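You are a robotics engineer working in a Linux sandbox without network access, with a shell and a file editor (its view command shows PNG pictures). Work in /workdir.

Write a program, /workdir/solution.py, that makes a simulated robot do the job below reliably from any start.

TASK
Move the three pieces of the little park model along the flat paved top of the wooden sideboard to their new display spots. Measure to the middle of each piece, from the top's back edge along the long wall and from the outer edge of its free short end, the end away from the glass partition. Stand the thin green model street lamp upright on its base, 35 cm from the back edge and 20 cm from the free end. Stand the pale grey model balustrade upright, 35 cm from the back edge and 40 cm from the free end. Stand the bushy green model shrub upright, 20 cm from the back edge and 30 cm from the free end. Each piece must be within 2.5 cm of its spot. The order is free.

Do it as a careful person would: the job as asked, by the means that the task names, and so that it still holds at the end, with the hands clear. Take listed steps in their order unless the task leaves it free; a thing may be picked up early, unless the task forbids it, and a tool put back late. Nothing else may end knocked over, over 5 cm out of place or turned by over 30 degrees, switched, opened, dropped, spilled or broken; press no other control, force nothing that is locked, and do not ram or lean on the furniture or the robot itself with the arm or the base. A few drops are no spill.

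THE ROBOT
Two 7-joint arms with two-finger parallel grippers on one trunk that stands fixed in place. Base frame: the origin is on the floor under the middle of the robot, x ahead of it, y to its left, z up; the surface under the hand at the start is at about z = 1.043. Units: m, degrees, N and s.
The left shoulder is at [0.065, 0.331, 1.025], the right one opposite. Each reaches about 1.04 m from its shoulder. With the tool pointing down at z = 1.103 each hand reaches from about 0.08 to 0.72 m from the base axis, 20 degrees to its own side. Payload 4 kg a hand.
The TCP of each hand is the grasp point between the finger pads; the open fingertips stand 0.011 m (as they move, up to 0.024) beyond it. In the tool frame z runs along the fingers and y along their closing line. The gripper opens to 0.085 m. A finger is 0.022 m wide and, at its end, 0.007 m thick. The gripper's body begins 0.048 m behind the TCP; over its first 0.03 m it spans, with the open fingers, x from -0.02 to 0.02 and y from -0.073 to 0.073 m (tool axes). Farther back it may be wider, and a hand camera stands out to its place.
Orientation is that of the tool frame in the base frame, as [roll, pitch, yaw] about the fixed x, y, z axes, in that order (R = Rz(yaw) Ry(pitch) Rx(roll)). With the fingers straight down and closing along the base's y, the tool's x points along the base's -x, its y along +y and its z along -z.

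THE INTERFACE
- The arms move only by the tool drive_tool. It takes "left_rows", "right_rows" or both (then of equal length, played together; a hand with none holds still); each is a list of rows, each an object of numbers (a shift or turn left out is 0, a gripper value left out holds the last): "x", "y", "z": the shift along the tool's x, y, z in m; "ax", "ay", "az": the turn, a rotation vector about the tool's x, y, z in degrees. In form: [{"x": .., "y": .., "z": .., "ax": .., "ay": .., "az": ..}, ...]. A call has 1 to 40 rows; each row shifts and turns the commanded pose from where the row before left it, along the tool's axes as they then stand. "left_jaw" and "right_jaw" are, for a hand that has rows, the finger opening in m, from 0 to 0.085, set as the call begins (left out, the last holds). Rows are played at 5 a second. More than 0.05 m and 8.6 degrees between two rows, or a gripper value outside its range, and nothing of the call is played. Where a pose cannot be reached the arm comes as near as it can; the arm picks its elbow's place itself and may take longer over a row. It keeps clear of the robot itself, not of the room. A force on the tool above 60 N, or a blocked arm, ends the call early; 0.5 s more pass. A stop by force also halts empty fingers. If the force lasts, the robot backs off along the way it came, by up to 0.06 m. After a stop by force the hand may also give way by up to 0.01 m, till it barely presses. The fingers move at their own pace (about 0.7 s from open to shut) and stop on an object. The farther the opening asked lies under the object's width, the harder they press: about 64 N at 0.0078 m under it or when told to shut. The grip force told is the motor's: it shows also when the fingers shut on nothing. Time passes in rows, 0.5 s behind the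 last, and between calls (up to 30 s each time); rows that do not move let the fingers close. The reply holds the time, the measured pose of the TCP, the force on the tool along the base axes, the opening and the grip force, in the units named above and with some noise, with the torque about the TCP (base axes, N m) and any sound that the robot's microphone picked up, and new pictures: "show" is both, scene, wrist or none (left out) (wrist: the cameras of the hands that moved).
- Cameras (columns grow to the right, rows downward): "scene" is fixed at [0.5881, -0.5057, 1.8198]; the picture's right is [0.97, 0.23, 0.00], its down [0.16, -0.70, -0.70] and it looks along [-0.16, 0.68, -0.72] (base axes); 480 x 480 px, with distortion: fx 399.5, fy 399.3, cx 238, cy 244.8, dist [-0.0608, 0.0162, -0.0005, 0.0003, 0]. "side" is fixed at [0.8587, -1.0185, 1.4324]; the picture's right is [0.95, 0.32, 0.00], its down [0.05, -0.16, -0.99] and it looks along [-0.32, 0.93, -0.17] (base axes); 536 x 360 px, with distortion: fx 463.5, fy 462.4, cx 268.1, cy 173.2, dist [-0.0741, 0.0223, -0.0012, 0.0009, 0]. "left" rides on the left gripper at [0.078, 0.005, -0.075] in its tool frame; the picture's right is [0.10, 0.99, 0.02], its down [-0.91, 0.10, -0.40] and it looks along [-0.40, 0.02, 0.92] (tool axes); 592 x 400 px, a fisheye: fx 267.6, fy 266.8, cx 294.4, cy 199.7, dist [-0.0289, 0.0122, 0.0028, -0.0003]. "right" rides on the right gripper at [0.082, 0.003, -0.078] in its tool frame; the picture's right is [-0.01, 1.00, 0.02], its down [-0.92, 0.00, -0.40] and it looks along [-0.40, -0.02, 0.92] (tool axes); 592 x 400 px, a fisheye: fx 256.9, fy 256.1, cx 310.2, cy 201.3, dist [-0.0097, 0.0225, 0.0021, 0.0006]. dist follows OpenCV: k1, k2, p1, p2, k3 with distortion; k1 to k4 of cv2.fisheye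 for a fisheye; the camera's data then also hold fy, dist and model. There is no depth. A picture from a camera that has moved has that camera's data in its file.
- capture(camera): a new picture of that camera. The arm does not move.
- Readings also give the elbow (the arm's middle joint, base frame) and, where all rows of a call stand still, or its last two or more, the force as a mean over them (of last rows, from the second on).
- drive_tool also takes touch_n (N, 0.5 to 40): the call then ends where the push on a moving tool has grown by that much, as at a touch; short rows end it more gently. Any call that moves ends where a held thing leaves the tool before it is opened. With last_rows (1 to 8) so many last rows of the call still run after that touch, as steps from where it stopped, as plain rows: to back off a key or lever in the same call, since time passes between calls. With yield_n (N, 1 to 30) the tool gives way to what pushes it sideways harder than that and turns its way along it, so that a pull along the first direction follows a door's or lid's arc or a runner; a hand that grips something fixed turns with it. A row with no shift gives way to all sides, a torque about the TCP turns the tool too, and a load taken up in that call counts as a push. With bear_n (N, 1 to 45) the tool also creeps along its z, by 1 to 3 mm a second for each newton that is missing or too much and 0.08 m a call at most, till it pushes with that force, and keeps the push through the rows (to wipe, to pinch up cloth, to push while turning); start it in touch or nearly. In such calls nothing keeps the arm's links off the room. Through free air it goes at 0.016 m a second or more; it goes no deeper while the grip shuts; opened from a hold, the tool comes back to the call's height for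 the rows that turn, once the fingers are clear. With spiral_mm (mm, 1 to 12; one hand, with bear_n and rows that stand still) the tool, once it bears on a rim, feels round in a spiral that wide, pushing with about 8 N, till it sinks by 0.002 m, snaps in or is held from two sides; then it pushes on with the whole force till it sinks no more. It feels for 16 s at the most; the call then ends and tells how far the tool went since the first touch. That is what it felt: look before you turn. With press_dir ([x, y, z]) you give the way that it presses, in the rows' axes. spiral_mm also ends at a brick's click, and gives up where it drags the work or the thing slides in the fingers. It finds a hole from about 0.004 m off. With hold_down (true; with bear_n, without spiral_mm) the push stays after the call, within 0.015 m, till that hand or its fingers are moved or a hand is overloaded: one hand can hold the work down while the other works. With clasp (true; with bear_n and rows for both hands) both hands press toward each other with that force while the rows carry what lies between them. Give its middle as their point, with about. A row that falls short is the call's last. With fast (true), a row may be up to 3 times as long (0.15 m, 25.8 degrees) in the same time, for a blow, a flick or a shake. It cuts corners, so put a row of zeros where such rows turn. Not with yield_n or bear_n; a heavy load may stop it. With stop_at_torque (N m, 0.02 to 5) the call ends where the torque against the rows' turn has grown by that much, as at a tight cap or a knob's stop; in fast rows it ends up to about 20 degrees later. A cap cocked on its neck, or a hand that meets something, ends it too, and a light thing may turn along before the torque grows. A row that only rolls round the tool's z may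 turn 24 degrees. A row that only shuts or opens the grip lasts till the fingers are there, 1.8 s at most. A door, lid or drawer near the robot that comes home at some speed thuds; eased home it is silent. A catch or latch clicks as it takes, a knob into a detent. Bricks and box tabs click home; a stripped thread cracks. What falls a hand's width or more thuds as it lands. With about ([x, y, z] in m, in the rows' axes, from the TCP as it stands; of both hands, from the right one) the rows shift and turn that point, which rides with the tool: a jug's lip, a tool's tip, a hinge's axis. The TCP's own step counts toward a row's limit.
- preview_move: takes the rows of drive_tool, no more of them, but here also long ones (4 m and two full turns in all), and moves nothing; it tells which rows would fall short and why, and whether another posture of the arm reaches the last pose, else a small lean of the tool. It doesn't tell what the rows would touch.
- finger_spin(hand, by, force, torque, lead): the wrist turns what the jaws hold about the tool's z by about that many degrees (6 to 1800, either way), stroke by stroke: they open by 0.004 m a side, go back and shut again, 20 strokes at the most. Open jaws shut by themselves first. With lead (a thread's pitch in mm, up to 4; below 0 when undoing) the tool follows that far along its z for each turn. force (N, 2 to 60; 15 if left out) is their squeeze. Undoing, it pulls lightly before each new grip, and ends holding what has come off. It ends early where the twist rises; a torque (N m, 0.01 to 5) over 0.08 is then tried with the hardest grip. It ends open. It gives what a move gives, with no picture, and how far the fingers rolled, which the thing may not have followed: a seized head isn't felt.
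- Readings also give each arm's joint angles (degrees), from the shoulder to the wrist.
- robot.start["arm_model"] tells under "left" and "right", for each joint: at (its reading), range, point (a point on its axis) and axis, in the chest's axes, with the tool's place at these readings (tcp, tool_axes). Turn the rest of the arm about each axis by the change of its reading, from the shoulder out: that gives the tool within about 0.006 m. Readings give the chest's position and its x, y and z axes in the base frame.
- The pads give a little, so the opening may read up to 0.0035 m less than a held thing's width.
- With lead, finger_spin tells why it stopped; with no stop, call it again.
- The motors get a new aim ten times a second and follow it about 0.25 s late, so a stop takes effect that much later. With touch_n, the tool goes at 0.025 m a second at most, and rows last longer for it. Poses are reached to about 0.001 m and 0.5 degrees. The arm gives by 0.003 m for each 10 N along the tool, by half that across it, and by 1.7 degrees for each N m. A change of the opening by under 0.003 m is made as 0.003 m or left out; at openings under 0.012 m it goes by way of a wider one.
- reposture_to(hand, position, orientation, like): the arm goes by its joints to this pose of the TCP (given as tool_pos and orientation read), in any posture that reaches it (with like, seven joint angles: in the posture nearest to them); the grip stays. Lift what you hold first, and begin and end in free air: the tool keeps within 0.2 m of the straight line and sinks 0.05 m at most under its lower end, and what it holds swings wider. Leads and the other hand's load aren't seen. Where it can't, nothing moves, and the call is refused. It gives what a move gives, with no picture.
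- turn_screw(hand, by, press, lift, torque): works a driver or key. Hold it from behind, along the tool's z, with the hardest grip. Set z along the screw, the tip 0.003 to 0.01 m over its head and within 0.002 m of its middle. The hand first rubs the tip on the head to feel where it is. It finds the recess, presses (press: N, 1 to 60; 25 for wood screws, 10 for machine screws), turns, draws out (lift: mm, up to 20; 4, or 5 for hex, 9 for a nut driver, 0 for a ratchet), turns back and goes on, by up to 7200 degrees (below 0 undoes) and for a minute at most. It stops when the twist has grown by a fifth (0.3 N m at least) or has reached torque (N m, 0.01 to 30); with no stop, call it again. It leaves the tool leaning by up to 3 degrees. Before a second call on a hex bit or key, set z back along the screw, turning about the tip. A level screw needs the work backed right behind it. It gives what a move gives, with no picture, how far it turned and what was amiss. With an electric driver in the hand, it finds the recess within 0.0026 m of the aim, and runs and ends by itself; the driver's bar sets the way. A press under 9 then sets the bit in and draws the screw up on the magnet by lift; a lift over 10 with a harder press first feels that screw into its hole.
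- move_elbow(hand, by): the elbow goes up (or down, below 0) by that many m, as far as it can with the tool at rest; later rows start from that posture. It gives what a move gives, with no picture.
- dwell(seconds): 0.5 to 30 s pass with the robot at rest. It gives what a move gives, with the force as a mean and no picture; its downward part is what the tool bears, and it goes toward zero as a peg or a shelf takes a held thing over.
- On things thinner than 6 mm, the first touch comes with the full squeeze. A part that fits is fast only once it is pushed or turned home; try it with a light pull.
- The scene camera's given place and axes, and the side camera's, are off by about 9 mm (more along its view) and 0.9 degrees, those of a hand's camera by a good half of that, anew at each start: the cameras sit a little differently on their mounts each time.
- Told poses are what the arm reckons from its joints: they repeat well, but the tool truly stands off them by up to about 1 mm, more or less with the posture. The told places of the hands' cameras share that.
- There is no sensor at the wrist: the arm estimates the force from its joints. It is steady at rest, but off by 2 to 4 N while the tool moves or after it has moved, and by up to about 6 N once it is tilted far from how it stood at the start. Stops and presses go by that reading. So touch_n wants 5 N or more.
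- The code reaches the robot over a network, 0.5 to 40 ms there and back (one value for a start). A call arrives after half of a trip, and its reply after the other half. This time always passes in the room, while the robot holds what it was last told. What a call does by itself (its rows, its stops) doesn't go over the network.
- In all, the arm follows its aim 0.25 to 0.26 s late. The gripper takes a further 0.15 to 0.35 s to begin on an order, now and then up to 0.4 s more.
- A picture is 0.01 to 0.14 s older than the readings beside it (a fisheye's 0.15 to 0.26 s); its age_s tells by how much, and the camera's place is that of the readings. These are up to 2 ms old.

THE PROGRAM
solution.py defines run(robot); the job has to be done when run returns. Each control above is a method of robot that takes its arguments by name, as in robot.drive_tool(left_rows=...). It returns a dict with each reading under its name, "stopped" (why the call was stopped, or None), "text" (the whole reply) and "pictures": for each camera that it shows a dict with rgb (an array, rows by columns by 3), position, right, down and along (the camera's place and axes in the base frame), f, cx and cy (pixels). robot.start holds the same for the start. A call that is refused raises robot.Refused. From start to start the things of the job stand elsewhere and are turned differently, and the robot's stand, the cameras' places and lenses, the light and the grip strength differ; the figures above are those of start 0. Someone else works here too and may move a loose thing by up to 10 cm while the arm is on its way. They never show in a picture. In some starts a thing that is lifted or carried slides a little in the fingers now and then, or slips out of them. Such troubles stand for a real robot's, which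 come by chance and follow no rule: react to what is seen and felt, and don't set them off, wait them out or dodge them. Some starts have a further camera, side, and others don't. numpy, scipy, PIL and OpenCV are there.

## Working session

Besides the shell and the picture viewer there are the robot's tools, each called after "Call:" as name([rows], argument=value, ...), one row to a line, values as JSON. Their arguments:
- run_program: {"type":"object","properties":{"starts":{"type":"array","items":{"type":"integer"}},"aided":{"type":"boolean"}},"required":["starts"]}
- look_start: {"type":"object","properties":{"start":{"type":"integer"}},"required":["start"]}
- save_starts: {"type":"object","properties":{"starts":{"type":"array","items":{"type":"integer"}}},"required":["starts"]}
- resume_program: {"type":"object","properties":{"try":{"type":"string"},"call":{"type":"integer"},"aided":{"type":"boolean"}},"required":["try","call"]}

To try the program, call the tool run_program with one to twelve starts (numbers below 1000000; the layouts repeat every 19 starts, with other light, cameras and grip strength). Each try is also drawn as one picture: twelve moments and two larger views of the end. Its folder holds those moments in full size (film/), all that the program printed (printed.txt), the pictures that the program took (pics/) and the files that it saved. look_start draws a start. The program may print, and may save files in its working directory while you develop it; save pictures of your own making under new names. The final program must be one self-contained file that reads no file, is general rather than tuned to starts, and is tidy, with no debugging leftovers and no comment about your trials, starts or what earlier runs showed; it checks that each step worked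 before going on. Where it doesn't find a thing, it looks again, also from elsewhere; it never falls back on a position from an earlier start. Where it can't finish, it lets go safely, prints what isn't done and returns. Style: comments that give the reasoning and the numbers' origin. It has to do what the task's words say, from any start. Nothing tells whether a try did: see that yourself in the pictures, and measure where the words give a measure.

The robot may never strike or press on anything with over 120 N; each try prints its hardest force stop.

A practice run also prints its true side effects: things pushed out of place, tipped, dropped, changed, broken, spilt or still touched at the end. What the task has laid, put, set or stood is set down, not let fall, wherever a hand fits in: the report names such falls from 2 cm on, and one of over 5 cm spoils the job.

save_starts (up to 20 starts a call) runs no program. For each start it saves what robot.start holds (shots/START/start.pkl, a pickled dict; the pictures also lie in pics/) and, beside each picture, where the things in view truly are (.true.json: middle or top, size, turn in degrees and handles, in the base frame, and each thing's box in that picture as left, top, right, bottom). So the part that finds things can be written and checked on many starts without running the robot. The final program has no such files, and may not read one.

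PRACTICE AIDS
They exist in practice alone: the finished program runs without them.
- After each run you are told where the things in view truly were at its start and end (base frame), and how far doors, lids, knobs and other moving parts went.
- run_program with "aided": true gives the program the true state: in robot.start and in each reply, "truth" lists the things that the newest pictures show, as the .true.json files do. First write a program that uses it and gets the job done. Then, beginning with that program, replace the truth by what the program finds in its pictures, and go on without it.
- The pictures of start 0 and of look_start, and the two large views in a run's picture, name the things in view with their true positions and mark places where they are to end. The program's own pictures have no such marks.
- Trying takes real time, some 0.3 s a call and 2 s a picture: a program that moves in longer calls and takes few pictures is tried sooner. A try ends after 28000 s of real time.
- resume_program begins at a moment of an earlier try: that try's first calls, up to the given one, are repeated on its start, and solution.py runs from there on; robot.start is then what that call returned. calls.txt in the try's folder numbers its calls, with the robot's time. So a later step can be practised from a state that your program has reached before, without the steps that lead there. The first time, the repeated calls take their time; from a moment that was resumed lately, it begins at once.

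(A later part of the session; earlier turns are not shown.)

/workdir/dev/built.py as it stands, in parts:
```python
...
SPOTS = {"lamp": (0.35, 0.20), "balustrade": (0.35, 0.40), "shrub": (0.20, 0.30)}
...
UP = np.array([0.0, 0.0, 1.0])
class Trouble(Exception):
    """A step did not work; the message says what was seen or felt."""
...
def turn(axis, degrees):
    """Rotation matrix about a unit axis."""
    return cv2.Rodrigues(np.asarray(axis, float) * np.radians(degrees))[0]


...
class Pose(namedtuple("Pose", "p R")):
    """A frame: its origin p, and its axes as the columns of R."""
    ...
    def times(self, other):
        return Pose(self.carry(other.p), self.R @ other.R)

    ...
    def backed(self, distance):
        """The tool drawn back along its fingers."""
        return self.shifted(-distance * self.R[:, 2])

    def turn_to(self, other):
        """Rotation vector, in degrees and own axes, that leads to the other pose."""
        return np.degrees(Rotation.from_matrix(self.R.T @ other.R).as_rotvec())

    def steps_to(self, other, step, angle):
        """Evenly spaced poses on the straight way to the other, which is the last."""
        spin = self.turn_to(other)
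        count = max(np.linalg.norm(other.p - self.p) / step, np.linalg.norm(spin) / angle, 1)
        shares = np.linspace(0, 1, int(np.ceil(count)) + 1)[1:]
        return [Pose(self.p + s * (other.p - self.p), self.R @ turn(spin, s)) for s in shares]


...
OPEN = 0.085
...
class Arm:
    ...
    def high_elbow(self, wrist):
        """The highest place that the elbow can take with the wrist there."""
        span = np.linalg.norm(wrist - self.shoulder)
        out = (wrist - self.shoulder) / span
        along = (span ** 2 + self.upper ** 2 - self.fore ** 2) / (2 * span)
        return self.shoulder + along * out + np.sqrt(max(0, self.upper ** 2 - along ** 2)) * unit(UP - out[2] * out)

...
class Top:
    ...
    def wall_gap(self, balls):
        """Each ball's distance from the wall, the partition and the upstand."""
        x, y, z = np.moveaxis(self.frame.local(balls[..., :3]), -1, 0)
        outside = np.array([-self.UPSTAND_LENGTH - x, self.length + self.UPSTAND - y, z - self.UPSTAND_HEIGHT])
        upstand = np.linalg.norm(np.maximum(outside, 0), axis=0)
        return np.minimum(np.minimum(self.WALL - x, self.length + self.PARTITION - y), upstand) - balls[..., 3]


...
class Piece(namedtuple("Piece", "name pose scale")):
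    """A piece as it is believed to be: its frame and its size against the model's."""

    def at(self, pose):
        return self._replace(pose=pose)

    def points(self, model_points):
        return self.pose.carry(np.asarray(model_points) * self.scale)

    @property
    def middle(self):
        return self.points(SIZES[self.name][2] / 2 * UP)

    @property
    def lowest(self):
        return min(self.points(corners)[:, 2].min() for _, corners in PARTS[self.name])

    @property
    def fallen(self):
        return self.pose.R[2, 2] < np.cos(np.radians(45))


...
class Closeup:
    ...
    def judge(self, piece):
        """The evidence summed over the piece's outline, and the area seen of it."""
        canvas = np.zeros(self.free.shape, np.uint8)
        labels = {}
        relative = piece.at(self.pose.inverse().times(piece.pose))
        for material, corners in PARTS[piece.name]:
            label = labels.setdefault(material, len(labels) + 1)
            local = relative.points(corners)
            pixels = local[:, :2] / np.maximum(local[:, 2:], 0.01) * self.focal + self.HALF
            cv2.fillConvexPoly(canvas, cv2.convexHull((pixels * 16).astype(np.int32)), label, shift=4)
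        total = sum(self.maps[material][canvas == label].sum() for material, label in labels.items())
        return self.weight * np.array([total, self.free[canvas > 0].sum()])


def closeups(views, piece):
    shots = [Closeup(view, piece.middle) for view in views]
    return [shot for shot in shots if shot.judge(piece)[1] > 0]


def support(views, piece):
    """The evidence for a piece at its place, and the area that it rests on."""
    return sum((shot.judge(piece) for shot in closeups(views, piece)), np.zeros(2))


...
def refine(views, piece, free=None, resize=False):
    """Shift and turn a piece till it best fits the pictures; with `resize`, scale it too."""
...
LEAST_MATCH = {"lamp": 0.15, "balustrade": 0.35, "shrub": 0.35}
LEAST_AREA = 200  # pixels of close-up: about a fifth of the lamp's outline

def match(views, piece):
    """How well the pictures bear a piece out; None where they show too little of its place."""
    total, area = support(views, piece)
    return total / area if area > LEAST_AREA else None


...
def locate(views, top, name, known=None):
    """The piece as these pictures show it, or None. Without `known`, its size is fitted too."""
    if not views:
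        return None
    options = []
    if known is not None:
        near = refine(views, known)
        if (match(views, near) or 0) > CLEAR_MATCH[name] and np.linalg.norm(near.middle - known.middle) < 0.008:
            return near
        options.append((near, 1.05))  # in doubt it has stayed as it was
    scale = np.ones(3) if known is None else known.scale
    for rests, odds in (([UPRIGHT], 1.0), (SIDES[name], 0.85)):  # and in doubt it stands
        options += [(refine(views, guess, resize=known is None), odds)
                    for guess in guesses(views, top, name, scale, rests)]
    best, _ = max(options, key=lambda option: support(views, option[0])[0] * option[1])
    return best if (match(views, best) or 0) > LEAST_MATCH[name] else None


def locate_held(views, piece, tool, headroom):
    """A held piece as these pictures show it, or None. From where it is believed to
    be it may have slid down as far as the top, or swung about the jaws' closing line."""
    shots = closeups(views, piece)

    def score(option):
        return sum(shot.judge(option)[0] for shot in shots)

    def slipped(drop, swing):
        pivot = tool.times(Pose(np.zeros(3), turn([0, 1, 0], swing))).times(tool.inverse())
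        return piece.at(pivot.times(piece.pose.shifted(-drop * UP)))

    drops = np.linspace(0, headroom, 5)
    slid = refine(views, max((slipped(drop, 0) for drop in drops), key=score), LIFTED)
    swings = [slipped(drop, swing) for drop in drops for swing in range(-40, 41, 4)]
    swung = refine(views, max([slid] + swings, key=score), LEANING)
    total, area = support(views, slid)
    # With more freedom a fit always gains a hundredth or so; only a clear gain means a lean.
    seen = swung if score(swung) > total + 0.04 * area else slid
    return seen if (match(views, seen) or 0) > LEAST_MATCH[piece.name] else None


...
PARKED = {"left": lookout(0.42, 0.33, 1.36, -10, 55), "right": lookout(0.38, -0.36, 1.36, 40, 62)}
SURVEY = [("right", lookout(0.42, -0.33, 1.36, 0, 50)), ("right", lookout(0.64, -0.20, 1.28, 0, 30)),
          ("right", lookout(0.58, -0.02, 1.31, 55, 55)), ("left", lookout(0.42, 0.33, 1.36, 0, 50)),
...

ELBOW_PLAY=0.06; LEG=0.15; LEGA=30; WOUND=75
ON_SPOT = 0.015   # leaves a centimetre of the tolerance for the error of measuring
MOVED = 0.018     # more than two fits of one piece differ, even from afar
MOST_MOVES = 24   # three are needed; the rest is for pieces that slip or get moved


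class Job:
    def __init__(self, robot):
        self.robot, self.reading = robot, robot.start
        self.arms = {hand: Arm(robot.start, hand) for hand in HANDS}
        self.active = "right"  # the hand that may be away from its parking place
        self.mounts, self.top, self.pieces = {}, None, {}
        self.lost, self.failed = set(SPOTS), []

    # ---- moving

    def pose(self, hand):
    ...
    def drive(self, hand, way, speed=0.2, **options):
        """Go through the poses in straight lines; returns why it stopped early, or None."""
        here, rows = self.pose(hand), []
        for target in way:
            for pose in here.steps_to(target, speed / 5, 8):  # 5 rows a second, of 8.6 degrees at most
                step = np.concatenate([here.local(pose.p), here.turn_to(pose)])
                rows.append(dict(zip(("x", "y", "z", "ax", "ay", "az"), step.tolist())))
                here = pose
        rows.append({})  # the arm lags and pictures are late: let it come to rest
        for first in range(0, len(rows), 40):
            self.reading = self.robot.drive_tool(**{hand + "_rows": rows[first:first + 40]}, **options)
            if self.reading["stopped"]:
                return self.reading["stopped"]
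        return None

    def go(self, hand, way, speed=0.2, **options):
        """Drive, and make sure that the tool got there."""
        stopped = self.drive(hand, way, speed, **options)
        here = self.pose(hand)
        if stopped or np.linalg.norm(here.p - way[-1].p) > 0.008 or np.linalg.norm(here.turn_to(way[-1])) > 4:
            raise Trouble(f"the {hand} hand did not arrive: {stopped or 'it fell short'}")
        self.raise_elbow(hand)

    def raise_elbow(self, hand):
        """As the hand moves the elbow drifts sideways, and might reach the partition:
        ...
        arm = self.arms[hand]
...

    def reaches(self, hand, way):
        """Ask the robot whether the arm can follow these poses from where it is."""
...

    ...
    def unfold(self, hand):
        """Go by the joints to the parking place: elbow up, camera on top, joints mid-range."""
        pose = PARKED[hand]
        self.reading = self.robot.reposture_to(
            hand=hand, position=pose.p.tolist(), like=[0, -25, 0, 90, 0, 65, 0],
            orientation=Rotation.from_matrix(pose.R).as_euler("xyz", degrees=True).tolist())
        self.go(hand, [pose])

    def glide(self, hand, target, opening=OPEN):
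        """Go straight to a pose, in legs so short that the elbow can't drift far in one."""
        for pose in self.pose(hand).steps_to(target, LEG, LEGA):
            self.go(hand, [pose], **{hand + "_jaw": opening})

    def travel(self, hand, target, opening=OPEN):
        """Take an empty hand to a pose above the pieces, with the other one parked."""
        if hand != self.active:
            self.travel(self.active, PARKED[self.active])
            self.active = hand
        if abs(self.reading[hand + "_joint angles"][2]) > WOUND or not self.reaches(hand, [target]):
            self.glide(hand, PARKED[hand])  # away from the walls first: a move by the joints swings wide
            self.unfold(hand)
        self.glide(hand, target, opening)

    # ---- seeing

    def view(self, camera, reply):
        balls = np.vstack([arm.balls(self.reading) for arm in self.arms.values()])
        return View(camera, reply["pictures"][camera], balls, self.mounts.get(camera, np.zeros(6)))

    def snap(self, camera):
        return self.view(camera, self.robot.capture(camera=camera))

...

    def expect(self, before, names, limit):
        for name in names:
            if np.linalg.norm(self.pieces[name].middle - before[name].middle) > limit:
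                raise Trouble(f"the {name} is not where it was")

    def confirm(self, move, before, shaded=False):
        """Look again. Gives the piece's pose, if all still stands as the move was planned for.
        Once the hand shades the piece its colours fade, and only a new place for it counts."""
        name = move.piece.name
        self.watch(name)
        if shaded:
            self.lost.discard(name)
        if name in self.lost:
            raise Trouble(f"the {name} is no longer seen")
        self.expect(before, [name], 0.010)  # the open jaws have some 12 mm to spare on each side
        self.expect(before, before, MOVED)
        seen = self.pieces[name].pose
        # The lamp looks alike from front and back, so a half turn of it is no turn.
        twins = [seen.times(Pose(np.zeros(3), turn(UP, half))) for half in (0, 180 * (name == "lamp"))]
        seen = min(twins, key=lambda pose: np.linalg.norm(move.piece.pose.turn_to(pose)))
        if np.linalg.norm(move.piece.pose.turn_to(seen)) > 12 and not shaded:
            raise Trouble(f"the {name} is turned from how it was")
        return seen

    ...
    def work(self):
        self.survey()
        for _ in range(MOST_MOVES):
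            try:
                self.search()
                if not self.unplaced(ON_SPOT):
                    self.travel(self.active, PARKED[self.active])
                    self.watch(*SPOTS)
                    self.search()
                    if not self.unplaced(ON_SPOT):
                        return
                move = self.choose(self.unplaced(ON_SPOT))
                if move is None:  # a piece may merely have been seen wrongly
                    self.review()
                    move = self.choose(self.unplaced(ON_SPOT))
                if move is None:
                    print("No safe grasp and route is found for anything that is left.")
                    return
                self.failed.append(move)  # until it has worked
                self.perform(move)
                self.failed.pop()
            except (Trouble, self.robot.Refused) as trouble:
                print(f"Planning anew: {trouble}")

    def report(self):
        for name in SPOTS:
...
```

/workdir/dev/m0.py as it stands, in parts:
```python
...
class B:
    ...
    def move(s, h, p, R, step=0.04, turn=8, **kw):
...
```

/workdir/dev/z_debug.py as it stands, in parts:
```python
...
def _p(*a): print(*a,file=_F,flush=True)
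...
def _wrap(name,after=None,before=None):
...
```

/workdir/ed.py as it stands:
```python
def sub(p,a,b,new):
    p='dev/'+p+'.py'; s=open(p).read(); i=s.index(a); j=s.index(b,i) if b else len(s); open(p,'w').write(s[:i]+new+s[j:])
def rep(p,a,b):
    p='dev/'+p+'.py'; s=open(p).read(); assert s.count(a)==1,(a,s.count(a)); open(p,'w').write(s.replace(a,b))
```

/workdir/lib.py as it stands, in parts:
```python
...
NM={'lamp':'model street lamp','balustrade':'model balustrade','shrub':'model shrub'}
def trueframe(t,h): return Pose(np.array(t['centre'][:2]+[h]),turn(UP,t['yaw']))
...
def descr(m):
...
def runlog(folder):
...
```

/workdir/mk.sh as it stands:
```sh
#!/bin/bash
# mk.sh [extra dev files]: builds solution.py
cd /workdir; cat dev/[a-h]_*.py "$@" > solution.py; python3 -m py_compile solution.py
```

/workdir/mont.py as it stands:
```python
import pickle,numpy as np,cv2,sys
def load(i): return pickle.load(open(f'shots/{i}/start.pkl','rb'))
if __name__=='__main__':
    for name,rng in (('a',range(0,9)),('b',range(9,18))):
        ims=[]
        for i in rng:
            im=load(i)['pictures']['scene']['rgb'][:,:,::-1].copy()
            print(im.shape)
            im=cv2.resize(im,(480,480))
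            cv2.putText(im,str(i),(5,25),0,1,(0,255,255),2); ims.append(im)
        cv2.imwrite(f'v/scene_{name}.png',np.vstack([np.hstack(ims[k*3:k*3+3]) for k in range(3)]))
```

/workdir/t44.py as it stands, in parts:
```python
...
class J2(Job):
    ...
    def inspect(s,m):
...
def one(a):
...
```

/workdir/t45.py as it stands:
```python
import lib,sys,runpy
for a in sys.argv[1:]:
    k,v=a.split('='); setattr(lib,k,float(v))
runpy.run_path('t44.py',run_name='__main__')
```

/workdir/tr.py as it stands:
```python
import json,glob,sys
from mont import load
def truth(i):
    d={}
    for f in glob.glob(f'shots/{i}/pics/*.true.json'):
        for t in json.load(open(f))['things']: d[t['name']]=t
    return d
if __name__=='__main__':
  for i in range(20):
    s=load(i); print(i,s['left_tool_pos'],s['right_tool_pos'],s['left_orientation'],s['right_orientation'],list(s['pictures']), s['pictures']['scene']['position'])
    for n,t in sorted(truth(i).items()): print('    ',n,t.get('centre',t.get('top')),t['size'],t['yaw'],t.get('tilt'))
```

```bash
cd /workdir && export OMP_NUM_THREADS=1 OPENBLAS_NUM_THREADS=1; python3 - <<'E'
from ed import *
rep('f_job','like=[0, -25, 0, 90, 0, 65, 0]','like=PARKED_JOINTS[hand]')
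rep('f_job','''SURVEY = [("right"''','''# The arm model's joint angles for those two poses with the elbow up.
PARKED_JOINTS = {"left": [0, -25, 10, 90, -15, 60, 20], "right": [-15, -15, 30, 90, -55, 95, 80]}
SURVEY = [("right"''')
E
python3 t45.py LEG=0.1 LEGA=20; cat > t46.py <<'E'
import t44,sys,pickle,inspect
from lib import *
E=pickle.load(open('eps.pkl','rb'))
for n in ('drive_tool','move_elbow'):
    def mk(f,n):
        def g(s,**k):
            r=f(s,**k)
            if s.tag[:2] in TAG: print(s.tag[:2],n[:4],[x.function for x in inspect.stack()[1:5] if x.function not in('drive','go')][:2],np.round(r['left_joint angles']).astype(int).tolist(),np.round(r['left_elbow'],2),r['left_tool_pos'].round(2))
            return r
        return g
    setattr(t44.Fake,n,mk(getattr(t44.Fake,n),n))
TAG=sys.argv[2:]
print([descr(e[0]) for e in E[int(sys.argv[1])][2]])
t44.one(E[int(sys.argv[1])])
E
python3 t46.py 58 '#5' '#6' | tail -32; python3 t46.py 112 '#6' '#7' | head -24
```

```text
107
wall piece low q3 ups unf moves
[[ -0.019   0.066   1.221  24.206   6.      2.      3.   ]
 [  0.022   0.093   1.251  24.271   8.      2.      3.   ]
 [  0.082   0.14    1.33   42.454  12.      2.      5.   ]
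 [  0.195   0.196   1.375  76.336  20.      2.      9.   ]
 [  0.206   0.239   1.385 162.368  32.      3.      9.   ]]
wall<0: 1 troubles 0 of 596.0
58 -0.019 #6 l z0.057 c7.4 t52  rel120 h-3>-45 n3 [122, -48, 100, 73, -122, -43, 166]
112 0.006 #7 r z0.064 c0.7 t30  rel100 h40>40 n2 [78, -26, 26, 92, 45, 76, -43]
17 0.02 #0 l z0.137 c8.2 t45  rel50 h-4>-40 n3 [-37, 35, -16, 40, -14, 67, 32]
36 0.02 #0 l z0.137 c8.2 t45  rel50 h-4>-40 n3 [-37, 35, -16, 40, -14, 67, 32]
55 0.02 #0 l z0.137 c8.2 t45  rel50 h-4>-40 n3 [-37, 35, -16, 40, -14, 67, 32]
74 0.02 #0 l z0.137 c8.2 t45  rel50 h-4>-40 n3 [-37, 35, -16, 40, -14, 67, 32]
#5 driv ['lower', 'carry'] [34, 21, -25, 105, -57, -35, 53] [0.19 0.25 1.42] [ 0.56 -0.14  1.17]
#5 driv ['jaws', 'perform'] [34, 21, -25, 105, -57, -35, 53] [0.19 0.25 1.42] [ 0.56 -0.14  1.17]
#5 driv ['withdraw', 'perform'] [35, 11, -27, 113, -62, -36, 54] [0.13 0.29 1.44] [ 0.49 -0.1   1.19]
#5 driv ['withdraw', 'perform'] [35, 5, -25, 101, -92, -29, 86] [0.09 0.32 1.44] [ 0.49 -0.1   1.28]
#6 driv ['glide', 'travel'] [23, -2, -15, 103, -123, -15, 118] [0.05 0.34 1.45] [0.55 0.02 1.28]
#6 driv ['glide', 'travel'] [52, -3, 32, 101, -175, -16, 175] [0.05 0.35 1.45] [0.61 0.15 1.27]
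#6 driv ['glide', 'travel'] [109, -15, 93, 92, -162, -26, 175] [0.1  0.42 1.43] [0.67 0.26 1.27]
#6 move ['raise_elbow', 'glide'] [109, -15, 93, 92, -162, -26, 175] [0.1  0.42 1.43] [0.67 0.26 1.27]
#6 driv ['glide', 'travel'] [119, -28, 103, 77, -150, -39, 175] [0.16 0.49 1.4 ] [0.72 0.38 1.26]
#6 move ['raise_elbow', 'glide'] [119, -28, 103, 77, -150, -39, 175] [0.16 0.49 1.4 ] [0.72 0.38 1.26]
#6 driv ['glide', 'travel'] [128, -45, 96, 53, -127, -60, 175] [0.25 0.55 1.33] [0.78 0.5  1.26]
#6 move ['raise_elbow', 'glide'] [128, -45, 96, 53, -127, -60, 175] [0.25 0.55 1.33] [0.78 0.5  1.26]
#6 driv ['perform', 'one'] [122, -48, 100, 73, -122, -43, 166] [0.23 0.59 1.31] [0.78 0.5  1.15]
#6 move ['raise_elbow', 'perform'] [124, -42, 111, 73, -137, -37, 174] [0.23 0.56 1.34] [0.78 0.5  1.15]
#6 driv ['perform', 'one'] [133, -50, 117, 65, -132, -36, 174] [0.29 0.55 1.3 ] [0.84 0.5  1.1 ]
#6 move ['raise_elbow', 'perform'] [133, -49, 118, 65, -134, -35, 175] [0.29 0.55 1.3 ] [0.84 0.5  1.1 ]
#6 driv ['carry', 'perform'] [133, -49, 116, 63, -133, -39, 175] [0.28 0.55 1.3 ] [0.84 0.5  1.12]
#6 move ['raise_elbow', 'carry'] [133, -49, 116, 63, -133, -39, 175] [0.28 0.55 1.3 ] [0.84 0.5  1.12]
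#6 driv ['carry', 'perform'] [129, -41, 110, 81, -135, -32, 172] [0.24 0.54 1.34] [0.78 0.38 1.12]
#6 move ['raise_elbow', 'carry'] [129, -40, 113, 81, -139, -30, 175] [0.24 0.53 1.35] [0.78 0.38 1.12]
#6 driv ['carry', 'perform'] [137, -37, 111, 87, -139, -28, 172] [0.25 0.49 1.36] [0.75 0.24 1.12]
#6 move ['raise_elbow', 'carry'] [138, -36, 113, 87, -142, -27, 174] [0.25 0.48 1.37] [0.75 0.24 1.12]
#6 driv ['carry', 'perform'] [152, -37, 115, 85, -140, -28, 172] [0.29 0.43 1.36] [0.72 0.09 1.12]
#6 move ['raise_elbow', 'carry'] [153, -36, 116, 85, -143, -27, 174] [0.28 0.43 1.37] [0.72 0.09 1.12]
#6 driv ['carry', 'perform'] [167, -41, 118, 77, -140, -31, 175] [0.33 0.38 1.35] [ 0.7  -0.03  1.12]
#6 move ['raise_elbow', 'carry'] [167, -41, 118, 77, -140, -31, 175] [0.33 0.38 1.35] [ 0.7  -0.03  1.12]
#6 driv ['square', 'carry'] [167, -41, 118, 78, -140, -30, 174] [0.33 0.38 1.35] [ 0.7  -0.03  1.11]
#6 move ['raise_elbow', 'square'] [167, -41, 118, 78, -140, -30, 174] [0.33 0.38 1.35] [ 0.7  -0.03  1.11]
#6 driv ['lower', 'carry'] [168, -41, 120, 81, -139, -26, 173] [0.33 0.37 1.34] [ 0.7  -0.03  1.09]
#6 driv ['jaws', 'perform'] [168, -41, 120, 81, -139, -26, 173] [0.33 0.37 1.34] [ 0.7  -0.03  1.09]
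#6 driv ['withdraw', 'perform'] [156, -35, 110, 87, -142, -30, 175] [0.28 0.42 1.37] [0.66 0.01 1.14]
#6 driv ['withdraw', 'perform'] [157, -37, 95, 67, -137, -53, 175] [0.3  0.41 1.36] [0.66 0.01 1.26]
['l z0.137 c9.0 t35  rel140 h93>-40 n3', 'r z0.137 c0.4 t25  rel-180 h30>15 n2', 'l z0.057 c1.6 t35  rel110 h-9>-25 n2', 'l z0.064 c1.7 t10  rel70 h40>-35 n2', 'l z0.057 c2.7 t35  rel80 h-52>-25 n2', 'l z0.064 c3.5 t30  rel90 h60>-30 n2', 'l z0.064 c3.7 t40  rel60 h30>-30 n2', 'r z0.064 c0.7 t30  rel100 h40>40 n2', 'l z0.064 c3.2 t10  rel70 h10>-35 n2']
#6 driv ['glide', 'travel'] [71, -6, 32, 82, 38, 97, -78] [0.05 0.37 1.44] [0.41 0.3  1.26]
#6 driv ['glide', 'travel'] [75, -16, 25, 92, 46, 93, -74] [0.04 0.44 1.43] [0.4  0.3  1.26]
#6 move ['raise_elbow', 'glide'] [75, -16, 25, 92, 46, 93, -74] [0.04 0.44 1.43] [0.4  0.3  1.26]
#6 driv ['perform', 'one'] [74, -17, 26, 110, 47, 80, -85] [0.03 0.45 1.43] [0.4  0.3  1.17]
#6 move ['raise_elbow', 'perform'] [71, -16, 24, 110, 46, 79, -84] [0.03 0.44 1.43] [0.4  0.3  1.16]
#6 driv ['perform', 'one'] [68, -12, 35, 117, 49, 62, -84] [0.03 0.41 1.44] [0.44 0.33 1.11]
#6 move ['raise_elbow', 'perform'] [68, -12, 35, 117, 49, 62, -84] [0.03 0.41 1.44] [0.44 0.33 1.11]
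#6 driv ['carry', 'perform'] [69, -13, 34, 114, 48, 65, -81] [0.03 0.42 1.44] [0.44 0.33 1.13]
#6 move ['raise_elbow', 'carry'] [69, -13, 34, 114, 48, 65, -81] [0.03 0.42 1.44] [0.44 0.33 1.13]
#6 driv ['carry', 'perform'] [77, -6, 45, 109, 35, 44, -50] [0.06 0.37 1.44] [0.51 0.2  1.13]
#6 driv ['lower', 'carry'] [76, -4, 45, 114, 36, 39, -53] [0.06 0.36 1.44] [0.51 0.2  1.1 ]
#6 driv ['jaws', 'perform'] [76, -4, 45, 114, 36, 39, -53] [0.06 0.36 1.44] [0.51 0.2  1.1 ]
#6 driv ['withdraw', 'perform'] [78, -14, 34, 109, 41, 57, -59] [0.05 0.42 1.43] [0.46 0.2  1.15]
#6 driv ['withdraw', 'perform'] [80, -13, 33, 90, 36, 74, -48] [0.05 0.42 1.43] [0.46 0.2  1.26]
#7 driv ['glide', 'travel'] [79, -26, 26, 92, 45, 76, -43] [0.03 0.51 1.4 ] [0.44 0.26 1.31]
#7 move ['raise_elbow', 'glide'] [48, -21, 15, 92, 27, 66, -28] [-0.04  0.45  1.42] [0.44 0.26 1.31]
#7 driv ['glide', 'travel'] [51, -31, 21, 90, 27, 66, -16] [-0.07  0.5   1.38] [0.42 0.33 1.36]
#7 move ['raise_elbow', 'glide'] [12, -25, 12, 90, -5, 61, 12] [-0.11  0.37  1.41] [0.42 0.33 1.36]
#7 driv ['glide', 'travel'] [12, -25, 12, 90, -5, 61, 12] [-0.11  0.37  1.41] [0.42 0.33 1.36]
#7 driv ['glide', 'travel'] [12, -25, 12, 90, -5, 61, 12] [-0.11  0.37  1.41] [0.42 0.33 1.36]
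#7 move ['raise_elbow', 'glide'] [12, -25, 12, 90, -5, 61, 12] [-0.11  0.37  1.41] [0.42 0.33 1.36]
#7 driv ['glide', 'travel'] [12, -25, 12, 90, -5, 61, 12] [-0.11  0.37  1.41] [0.42 0.33 1.36]
#7 driv ['glide', 'travel'] [12, -25, 12, 90, -5, 61, 12] [-0.11  0.37  1.41] [0.42 0.33 1.36]
```

```bash
cd /workdir && export OMP_NUM_THREADS=1 OPENBLAS_NUM_THREADS=1; python3 - <<'E'
from ed import *
rep('f_job','''        if abs(self.reading[hand + "_joint angles"][2]) > WOUND or not self.reaches(hand, [target]):
''','''        # With its upper arm twisted toward a quarter turn, or its wrist bent backward,
        # the arm would wind on to its joints' ends, where the elbow can't be raised.
        joints = self.reading[hand + "_joint angles"]
        if abs(joints[2]) > WOUND or joints[5] < BACK or not self.reaches(hand, [target]):
''')
rep('f_job','WOUND=75','WOUND=75; BACK=0')
E
python3 t45.py; python3 t45.py WOUND=60 BACK=10; python3 t45.py WOUND=50 BACK=10 LEG=.12
```

```text
107
wall piece low q3 ups unf moves
[[  0.005   0.066   1.222  24.32    5.      2.      3.   ]
 [  0.022   0.093   1.249  24.386   7.      2.      3.   ]
 [  0.082   0.14    1.33   42.696  11.      2.      5.   ]
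 [  0.195   0.196   1.375  75.899  17.      2.      9.   ]
 [  0.206   0.239   1.385 162.369  21.      3.      9.   ]]
wall<0: 0 troubles 0 of 596.0
112 0.005 #7 r z0.064 c0.7 t30  rel100 h40>40 n2 [79, -26, 26, 92, 45, 76, -43]
106 0.015 #2 l z0.057 c3.7 t52  rel-100 h-17>-40 n2 [64, -33, 56, 99, 17, 49, 13]
17 0.02 #0 l z0.137 c8.2 t45  rel50 h-4>-40 n3 [-37, 35, -16, 40, -13, 67, 32]
36 0.02 #0 l z0.137 c8.2 t45  rel50 h-4>-40 n3 [-37, 35, -16, 40, -13, 67, 32]
55 0.02 #0 l z0.137 c8.2 t45  rel50 h-4>-40 n3 [-37, 35, -16, 40, -13, 67, 32]
74 0.02 #0 l z0.137 c8.2 t45  rel50 h-4>-40 n3 [-37, 35, -16, 40, -13, 67, 32]
107
wall piece low q3 ups unf moves
[[  0.005   0.066   1.222  24.32    5.      2.      3.   ]
 [  0.027   0.093   1.249  24.386   7.      2.      3.   ]
 [  0.082   0.14    1.33   42.696  12.      2.      5.   ]
 [  0.195   0.196   1.377  75.899  18.      3.      9.   ]
 [  0.206   0.239   1.385 162.369  24.      4.      9.   ]]
wall<0: 0 troubles 0 of 596.0
112 0.005 #7 r z0.064 c0.7 t30  rel100 h40>40 n2 [79, -26, 26, 92, 45, 76, -43]
17 0.02 #0 l z0.137 c8.2 t45  rel50 h-4>-40 n3 [-37, 35, -16, 40, -13, 67, 32]
36 0.02 #0 l z0.137 c8.2 t45  rel50 h-4>-40 n3 [-37, 35, -16, 40, -13, 67, 32]
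55 0.02 #0 l z0.137 c8.2 t45  rel50 h-4>-40 n3 [-37, 35, -16, 40, -13, 67, 32]
74 0.02 #0 l z0.137 c8.2 t45  rel50 h-4>-40 n3 [-37, 35, -16, 40, -13, 67, 32]
0 0.027 #0 l z0.137 c5.2 t25  rel40 h1>-35 n3 [-47, 10, -2, 62, -17, 89, 41]
107
wall piece low q3 ups unf moves
[[  0.007   0.066   1.222  24.32    6.      2.      3.   ]
 [  0.027   0.093   1.249  24.386   8.      2.      3.   ]
 [  0.082   0.14    1.33   42.562  14.      2.      5.   ]
 [  0.195   0.196   1.377  74.431  20.      4.      9.   ]
 [  0.206   0.239   1.385 162.369  26.      4.      9.   ]]
wall<0: 0 troubles 0 of 596.0
112 0.007 #7 r z0.064 c0.7 t30  rel100 h40>40 n2 [78, -26, 26, 92, 44, 76, -42]
17 0.02 #0 l z0.137 c8.2 t45  rel50 h-4>-40 n3 [-37, 35, -16, 40, -13, 67, 32]
36 0.02 #0 l z0.137 c8.2 t45  rel50 h-4>-40 n3 [-37, 35, -16, 40, -13, 67, 32]
55 0.02 #0 l z0.137 c8.2 t45  rel50 h-4>-40 n3 [-37, 35, -16, 40, -13, 67, 32]
74 0.02 #0 l z0.137 c8.2 t45  rel50 h-4>-40 n3 [-37, 35, -16, 40, -13, 67, 32]
0 0.027 #0 l z0.137 c5.2 t25  rel40 h1>-35 n3 [-47, 10, -2, 62, -17, 89, 41]
```

```bash
cd /workdir && export OMP_NUM_THREADS=1 OPENBLAS_NUM_THREADS=1; python3 - <<'E'
from ed import *
rep('f_job','ELBOW_PLAY=0.06; LEG=0.15; LEGA=30; WOUND=75; BACK=0\n','')
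sub('f_job','ON_SPOT = 0.015','''

class Job''','''ON_SPOT = 0.015    # leaves a centimetre of the tolerance for the error of measuring
MOVED = 0.018      # more than two fits of one piece differ, even from afar
ELBOW_PLAY = 0.06  # nearer than this to its highest place, the elbow has no height left to gain
MOST_MOVES = 24    # three are needed; the rest is for pieces that slip or get moved
MOST_BLOCKS = 3    # by then it is plain that something unseen is in the arm's way
''')
rep('f_job',"self.lost, self.failed = set(SPOTS), []","self.lost, self.failed, self.blocks = set(SPOTS), [], 0")
rep('f_job','''            if self.reading["stopped"]:
''','''            if self.reading["stopped"]:
                self.blocks += "blocked" in self.reading["stopped"]
''')
rep('f_job','''        stopped = self.drive(hand, way, speed, **options)
''','''        stopped = self.drive(hand, way, speed, **options)
        self.raise_elbow(hand)
''')
rep('f_job','''fell short'}")
        self.raise_elbow(hand)
''','''fell short'}")
''')
sub('f_job','''    def glide(self''','''    # ---- seeing''','''    def wound(self, hand):
        """With its upper arm twisted toward a quarter turn, or its wrist about to bend
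        backward, the arm would wind on to its joints' ends, where the elbow can't be raised."""
        joints = self.reading[hand + "_joint angles"]
        return abs(joints[2]) > 60 or joints[5] < 10

    def glide(self, hand, target, opening=OPEN):
        """Go straight to a pose, in legs so short that the elbow can't drift far in one."""
        for pose in self.pose(hand).steps_to(target, 0.15, 30):
            self.go(hand, [pose], **{hand + "_jaw": opening})

    def travel(self, hand, target, opening=OPEN):
        """Take an empty hand to a pose above the pieces, with the other one parked."""
        if hand != self.active:
            self.travel(self.active, PARKED[self.active])
            self.active = hand
        if not self.wound(hand) and self.reaches(hand, [target]):
            self.glide(hand, target, opening)
            if not self.wound(hand):
                return
        self.glide(hand, PARKED[hand])  # away from the walls first: a move by the joints swings wide
        self.unfold(hand)
        self.glide(hand, target, opening)

''')
rep('f_job','''            except (Trouble, self.robot.Refused) as trouble:
''','''            except (Trouble, self.robot.Refused) as trouble:
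                if self.blocks >= MOST_BLOCKS:
                    raise
''')
E
python3 t45.py
cat > t47.py <<'E'
from lib import *
import re
from multiprocessing import Pool
cv2.setNumThreads(1)
def one(run):
    D,top,views=runlog(run); out=[]; cur=None; k=0
    for l in open(f'runs/{run}/dbg.txt'):
        if l.startswith('MOVE'): cur=l.split()[1]; k=0
        m=re.match(r'  \[(\d+)\] (\w)',l)
        if not m or cur is None: continue
        V,T=views(int(m[1])); t=T.get(NM[cur]); k+=1
        if not t or t['tilt']>3: continue
        p=Piece(cur,trueframe(t,t['foot_top_z'][0]),D['scales'][cur]); sh=[]
        for c in closeups(V,p):
            a=c.judge(p)[1]; c.free=np.ones_like(c.free); sh.append(a/c.judge(p)[1])
        s=support(V,p); f=support(V,p.at(p.pose.times(Pose(np.zeros(3),turn(UP,180)))))
        out.append((run,int(m[1]),cur,'hand' if m[2]=='h' else str(min(k,4)),sum(sh),max(sh,default=0),f[0]/s[0]))
    return out
if __name__=='__main__':
    runs=[f.split('/')[1] for f in sorted(glob.glob('runs/01[019]*/log.pkl'))]
    with Pool(2) as P: R=sum(P.map(one,runs,1),[])
    for n in SPOTS:
        for ph in ('1','2','3','hand','4'):
            A=np.array([r[4:] for r in R if r[2:4]==(n,ph)]); print(n,ph,len(A),'sum',np.percentile(A[:,0],[0,5,50]).round(2),'max',np.percentile(A[:,1],[0,5,50]).round(2),'flip',np.percentile(A[:,2],[50,95,100]).round(2))
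E
timeout 500 python3 t47.py
```

```text
107
wall piece low q3 ups unf moves
[[  0.005   0.066   1.222  24.32    5.      2.      3.   ]
 [  0.027   0.093   1.249  24.386   7.      2.      3.   ]
 [  0.082   0.14    1.33   42.696  11.      2.      5.   ]
 [  0.195   0.196   1.376  75.899  17.7     3.7     9.   ]
 [  0.206   0.239   1.385 162.369  23.      4.      9.   ]]
wall<0: 0 troubles 0 of 596.0
112 0.005 #7 r z0.064 c0.7 t30  rel100 h40>40 n2 [79, -26, 26, 92, 45, 76, -43]
17 0.02 #0 l z0.137 c8.2 t45  rel50 h-4>-40 n3 [-37, 35, -16, 40, -13, 67, 32]
36 0.02 #0 l z0.137 c8.2 t45  rel50 h-4>-40 n3 [-37, 35, -16, 40, -13, 67, 32]
55 0.02 #0 l z0.137 c8.2 t45  rel50 h-4>-40 n3 [-37, 35, -16, 40, -13, 67, 32]
74 0.02 #0 l z0.137 c8.2 t45  rel50 h-4>-40 n3 [-37, 35, -16, 40, -13, 67, 32]
0 0.027 #0 l z0.137 c5.2 t25  rel40 h1>-35 n3 [-47, 10, -2, 62, -17, 89, 41]
lamp 1 24 sum [2.   2.07 3.  ] max [1. 1. 1.] flip [1. 1. 1.]
lamp 2 24 sum [1.07 2.03 3.  ] max [1. 1. 1.] flip [1. 1. 1.]
lamp 3 23 sum [1.06 1.73 2.39] max [0.9  0.92 1.  ] flip [1. 1. 1.]
lamp hand 51 sum [0.6  1.18 1.76] max [0.52 0.59 0.71] flip [1. 1. 1.]
lamp 4 24 sum [0.6  1.63 3.  ] max [0.53 1.   1.  ] flip [1. 1. 1.]
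balustrade 1 24 sum [2.51 2.61 3.  ] max [1. 1. 1.] flip [0.83 0.89 0.9 ]
balustrade 2 24 sum [2.41 2.46 2.95] max [0.95 0.98 1.  ] flip [0.8  0.87 0.9 ]
balustrade 3 24 sum [1.86 1.9  2.4 ] max [0.8  0.82 0.86] flip [0.77 0.91 0.92]
balustrade hand 65 sum [1.64 1.76 2.33] max [0.82 0.82 0.85] flip [0.81 0.91 0.93]
balustrade 4 28 sum [2.39 2.49 3.  ] max [1. 1. 1.] flip [0.84 0.88 0.9 ]
shrub 1 24 sum [2.   2.96 3.  ] max [1. 1. 1.] flip [0.54 0.63 0.64]
shrub 2 24 sum [1.75 1.83 2.74] max [1. 1. 1.] flip [0.51 0.61 1.07]
shrub 3 24 sum [1.14 1.26 1.89] max [0.98 0.98 1.  ] flip [0.31 0.41 0.56]
shrub hand 75 sum [1.21 1.36 1.83] max [0.83 0.84 0.88] flip [0.34 0.63 0.66]
shrub 4 31 sum [2.   2.51 3.  ] max [1. 1. 1.] flip [0.48 0.62 0.63]
```

```bash
cd /workdir && export OMP_NUM_THREADS=1 OPENBLAS_NUM_THREADS=1; python3 - <<'E'
from ed import *
rep('d_pieces','''"""The evidence summed over the piece's outline, and the area seen of it."""''','''"""The evidence summed over the piece's outline, and the area and the share seen of it."""''')
rep('d_pieces','''        return self.weight * np.array([total, self.free[canvas > 0].sum()])
''','''        area = self.free[canvas > 0].sum()
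        return np.array([self.weight * total, self.weight * area, area / max(1, np.count_nonzero(canvas))])
''')
rep('d_pieces','''    """The evidence for a piece at its place, and the area that it rests on."""
    return sum((shot.judge(piece) for shot in closeups(views, piece)), np.zeros(2))''','''    """The evidence for a piece at its place, and the area and share seen, summed over the views."""
    return sum((shot.judge(piece) for shot in closeups(views, piece)), np.zeros(3))''')
rep('d_pieces',"LEAST_AREA = 200  # pixels of close-up: about a fifth of the lamp's outline","LEAST_SHARE = 0.5  # with less of its outline seen, any patch of the right colour passes for a piece")
rep('d_pieces','''    total, area = support(views, piece)
    return total / area if area > LEAST_AREA else None''','''    total, area, share = support(views, piece)
    return total / area if share > LEAST_SHARE else None''')
rep('d_pieces',"    total, area = support(views, slid)","    total, area, _ = support(views, slid)")
rep('d_pieces','''    @property
    def middle(self):''','''    @property
    def twins(self):
        """The piece, and the same half turned about its axis."""
        return self, self.at(Pose(self.pose.p, self.pose.R @ turn(UP, 180)))

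    @property
    def middle(self):''')
rep('d_pieces','''        near = refine(views, known)
''','''        # With its pillar hidden, the balustrade may have been fitted the wrong way round.
        near = refine(views, max(known.twins, key=lambda twin: support(views, twin)[0]))
''')
sub('f_job','''    def expect(self''','''    def confirm''','''    def expect(self, before):
        for name, piece in before.items():
            if np.linalg.norm(self.pieces[name].middle - piece.middle) > MOVED:
                raise Trouble(f"the {name} is not where it was")

''')
sub('f_job','''        self.expect(before, [name], 0.010)''','''        if np.linalg.norm(move.piece.pose.turn_to(seen))''','''        self.expect(before)
        piece, point = self.pieces[name], move.hold.point
        # The open jaws have some 12 mm to spare on each side.
        if np.linalg.norm(piece.points(point) - before[name].points(point)) > 0.010:
            raise Trouble(f"the {name} is not where the jaws aim")
        # The lamp looks alike from front and back, so a half turn of it is no turn.
        poses = [twin.pose for twin in piece.twins] if name == "lamp" else [piece.pose]
        seen = min(poses, key=lambda pose: np.linalg.norm(move.piece.pose.turn_to(pose)))
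''')
rep('f_job',"            self.expect(before, before, MOVED)","            self.expect(before)")
E
cat t33.py
```

```text
from lib import *
from multiprocessing import Pool
import sys,re
cv2.setNumThreads(1)
def one(run):
    D,top,views=runlog(run); held={}; name=None; cnt=[0,0]; bad=[]
    for l in open(f'runs/{run}/dbg.txt'):
        if l.startswith('MOVE'): name=l.split()[1]
        m=re.match(r'\s+\[(\d+)\] hand',l)
        if m: held[int(m[1])]=name
    for n in range(11,len(D['log'])+1,3):
        V,T=views(n)
        for k in SPOTS:
            t=T[NM[k]]
            if held.get(n)==k or t['tilt']>5: continue
            p=Piece(k,trueframe(t,top.height),D['scales'][k]); q=match(V,p); cnt[0]+=1
            if q is None or q>CLEAR_MATCH[k]: continue
            cnt[1]+=1; r=locate(V,top,k,p)
            if r is None: bad.append(f"{n}{k[0]}:None q{q:.2f}")
            elif r.fallen or np.linalg.norm(r.middle-p.middle)>.010: bad.append(f"{n}{k[0]}:{np.linalg.norm(r.middle-p.middle)*1e3:.0f}mm l{r.lean:.0f} q{q:.2f}>{match(V,r):.2f}")
    return f"{run} {cnt} "+' | '.join(bad)
with Pool(2) as P:
    for l in P.imap(one,sys.argv[1:]): print(l,flush=True)
```

```bash
cd /workdir && export OMP_NUM_THREADS=1 OPENBLAS_NUM_THREADS=1; timeout 300 python3 t33.py $(ls runs | grep -E '^01[019]_'); python3 - <<'E'
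from lib import *
import re
un=[]
for f in sorted(glob.glob('runs/01[019]*/log.pkl')):
    run=f.split('/')[1]; D,top,views=runlog(run)
    for l in open(f'runs/{run}/dbg.txt'):
        if l.startswith('MOVE'): cur,h=l.split()[1:3]
        m=re.match(r'  \[(\d+)\] hand',l)
        if m and cur=='lamp':
            V,T=views(int(m[1])); t=T[NM[cur]]
            if t['tilt']<5: un.append(support([v for v in V if v.camera!=h],Piece(cur,trueframe(t,t['foot_top_z'][0]),D['scales'][cur]))[1:])
un=np.array(un); print(len(un),(un[:,0]<200).sum(),(un[:,1]<.5).sum())
E
```

```text
010_start23 [103, 1] 
010_start24 [76, 2] 41s:16mm l0 q0.27>0.68
010_start25 [129, 0] 
010_start28 [79, 4] 77s:None q0.27
010_start31 [71, 14] 
010_start33 [67, 2] 
010_start34 [97, 3] 
010_start48 [121, 10] 
011_start20 [75, 5] 
011_start21 [71, 5] 
011_start22 [102, 14] 
011_start26 [71, 14] 29b:None q0.28 | 59b:None q0.23
011_start27 [87, 9] 
011_start30 [101, 5] 
019_start380017 [131, 7] 14b:31mm l0 q0.36>0.70
53 1 1
```

```bash
cd /workdir && grep -A2 "\[41\]" runs/010_start24/dbg.txt | cut -c1-120; cat >> dev/z_debug.py <<'E'
_EL=[]
def _el(s,r,h,*a,**k):
    arm=s.arms[h]; e=np.array(s.reading[h+'_elbow']); st=np.linalg.norm(arm.high_elbow(s.pose(h).backed(arm.tool).p)-e)
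    _EL.append((h=='left',st,*e))
_wrap('drive',_el)
def _elrep(s,r):
    A=np.array(_EL)
    for h in (1,0):
        B=A[A[:,0]==h]; _p('ELBOW',h,'stray',B[:,1].max().round(3),'gap',s.top.wall_gap(np.column_stack([B[:,2:],np.full(len(B),.055)])).min().round(3),B[:,2:].min(0).round(2),B[:,2:].max(0).round(2))
_wrap('report',_elrep)
_wrap('unfold',lambda s,r,h:_p('  unfolded',h,s.reading['t'],np.round(s.reading[h+'_joint angles']).astype(int).tolist()))
E
./mk.sh dev/z_debug.py
```

```text
  [41] t96 shru e[-2, -16, 1] y0 l0/0 q0.68
  [44] t101 shru e[-2, -1, 1] y0 l0/0 q0.70
  TROUBLE the shrub is not where it was
```

Call:
run_program(starts=[380017,26,56,104,380021,107], aided=true)

```text
start 380017: the program ran to its end; ended at 340 s after 304 calls; force stops 0; side effects: none; picture: runs/021_start380017/film.png
truly, at the start (base frame, m): model street lamp middle [0.795, 0.588, 1.119], turned -54.0 degrees; sideboard top top [0.715, 0.006, 1.042], turned -85.0 degrees; model balustrade middle [0.46, 0.54, 1.087], turned -50.0 degrees; model shrub middle [0.807, 0.397, 1.08], turned -143.0 degrees
truly, at the end (base frame, m): model street lamp middle [0.621, -0.081, 1.119], turned 35.0 degrees; sideboard top top [0.715, 0.006, 1.042], turned -85.0 degrees; model balustrade middle [0.604, 0.118, 1.087], turned -91.0 degrees; model shrub middle [0.763, 0.03, 1.08], turned -134.0 degrees
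Planning anew: the lamp has slid in the fingers
Planning anew: the left hand did not arrive: stopped in row 5 (left hand): the held thing left the tool; the commanded pose is now the measured one
Planning anew: the left hand did not arrive: stopped in row 4 (left hand): the held thing left the tool; the commanded pose is now the measured one
Planning anew: the left hand did not arrive: stopped in row 7 (left hand): the held thing left the tool; the commanded pose is now the measured one
Done: the lamp stands 35.0 cm from the back edge and 20.1 cm from the free end.
Done: the balustrade stands 35.0 cm from the back edge and 40.0 cm from the free end.
Done: the shrub stands 20.0 cm from the back edge and 29.9 cm from the free end.

start 26: the program ran to its end; ended at 243 s after 191 calls; force stops 0; side effects: none; picture: runs/021_start26/film.png
truly, at the start (base frame, m): model street lamp middle [0.615, 0.499, 1.119], turned -68.0 degrees; sideboard top top [0.694, -0.031, 1.044], turned -91.0 degrees; model balustrade middle [0.712, 0.395, 1.089], turned -68.0 degrees; model shrub middle [0.574, 0.354, 1.082], turned 153.0 degrees
truly, at the end (base frame, m): model street lamp middle [0.595, -0.106, 1.119], turned 168.0 degrees; sideboard top top [0.694, -0.031, 1.044], turned -91.0 degrees; model balustrade middle [0.602, 0.092, 1.089], turned -105.0 degrees; model shrub middle [0.746, -0.014, 1.082], turned 152.0 degrees
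Done: the lamp stands 35.0 cm from the back edge and 20.1 cm from the free end.
Done: the balustrade stands 34.7 cm from the back edge and 39.9 cm from the free end.
Done: the shrub stands 20.1 cm from the back edge and 29.8 cm from the free end.

start 56: the program ran to its end; ended at 230 s after 193 calls; force stops 0; side effects: none; picture: runs/021_start56/film.png
truly, at the start (base frame, m): model street lamp middle [0.595, 0.438, 1.118], turned -53.0 degrees; sideboard top top [0.668, -0.086, 1.046], turned -93.0 degrees; model balustrade middle [0.619, 0.203, 1.09], turned -69.0 degrees; model shrub middle [0.791, 0.548, 1.079], turned 155.0 degrees
truly, at the end (base frame, m): model street lamp middle [0.565, -0.158, 1.118], turned -75.0 degrees; sideboard top top [0.668, -0.086, 1.046], turned -93.0 degrees; model balustrade middle [0.577, 0.041, 1.09], turned -105.0 degrees; model shrub middle [0.718, -0.07, 1.079], turned -2.0 degrees
Done: the lamp stands 35.0 cm from the back edge and 20.1 cm from the free end.
Done: the balustrade stands 35.0 cm from the back edge and 40.0 cm from the free end.
Done: the shrub stands 20.1 cm from the back edge and 29.9 cm from the free end.

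start 104: the program ran to its end; ended at 222 s after 193 calls; force stops 0; side effects: none; picture: runs/021_start104/film.png
truly, at the start (base frame, m): model street lamp middle [0.53, 0.165, 1.12], turned -56.0 degrees; sideboard top top [0.706, -0.122, 1.044], turned -96.0 degrees; model balustrade middle [0.659, 0.336, 1.088], turned -75.0 degrees; model shrub middle [0.958, 0.449, 1.078], turned -146.0 degrees
truly, at the end (base frame, m): model street lamp middle [0.596, -0.189, 1.12], turned -72.0 degrees; sideboard top top [0.706, -0.122, 1.044], turned -96.0 degrees; model balustrade middle [0.62, 0.01, 1.088], turned -120.0 degrees; model shrub middle [0.758, -0.106, 1.078], turned -179.0 degrees
Done: the lamp stands 35.2 cm from the back edge and 20.0 cm from the free end.
Done: the balustrade stands 34.9 cm from the back edge and 40.1 cm from the free end.
Done: the shrub stands 20.0 cm from the back edge and 30.0 cm from the free end.

start 380021: the program ran to its end; ended at 204 s after 183 calls; force stops 0; side effects: none; picture: runs/021_start380021/film.png
truly, at the start (base frame, m): model street lamp middle [0.361, 0.434, 1.116], turned -58.0 degrees; sideboard top top [0.65, 0.043, 1.045], turned -85.0 degrees; model balustrade middle [0.587, 0.587, 1.093], turned -48.0 degrees; model shrub middle [0.751, 0.384, 1.083], turned 79.0 degrees
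truly, at the end (base frame, m): model street lamp middle [0.56, -0.042, 1.116], turned -53.0 degrees; sideboard top top [0.65, 0.043, 1.045], turned -85.0 degrees; model balustrade middle [0.538, 0.154, 1.093], turned -104.0 degrees; model shrub middle [0.698, 0.068, 1.083], turned 46.0 degrees
Done: the lamp stands 34.9 cm from the back edge and 20.3 cm from the free end.
Done: the balustrade stands 35.3 cm from the back edge and 40.0 cm from the free end.
Done: the shrub stands 20.1 cm from the back edge and 29.9 cm from the free end.

start 107: the program ran to its end; ended at 234 s after 212 calls; force stops 0; side effects: none; picture: runs/021_start107/film.png
truly, at the start (base frame, m): model street lamp middle [0.515, 0.55, 1.121], turned -38.0 degrees; sideboard top top [0.742, -0.003, 1.049], turned -83.0 degrees; model balustrade middle [0.612, 0.426, 1.091], turned -53.0 degrees; model shrub middle [0.769, 0.63, 1.086], turned -65.0 degrees
truly, at the end (base frame, m): model street lamp middle [0.651, -0.092, 1.121], turned -69.0 degrees; sideboard top top [0.742, -0.003, 1.049], turned -83.0 degrees; model balustrade middle [0.628, 0.107, 1.091], turned -120.0 degrees; model shrub middle [0.79, 0.023, 1.086], turned -135.0 degrees
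Planning anew: the balustrade is not where it was
Done: the lamp stands 35.1 cm from the back edge and 20.1 cm from the free end.
Done: the balustrade stands 35.1 cm from the back edge and 40.1 cm from the free end.
Done: the shrub stands 20.0 cm from the back edge and 29.9 cm from the free end.
```

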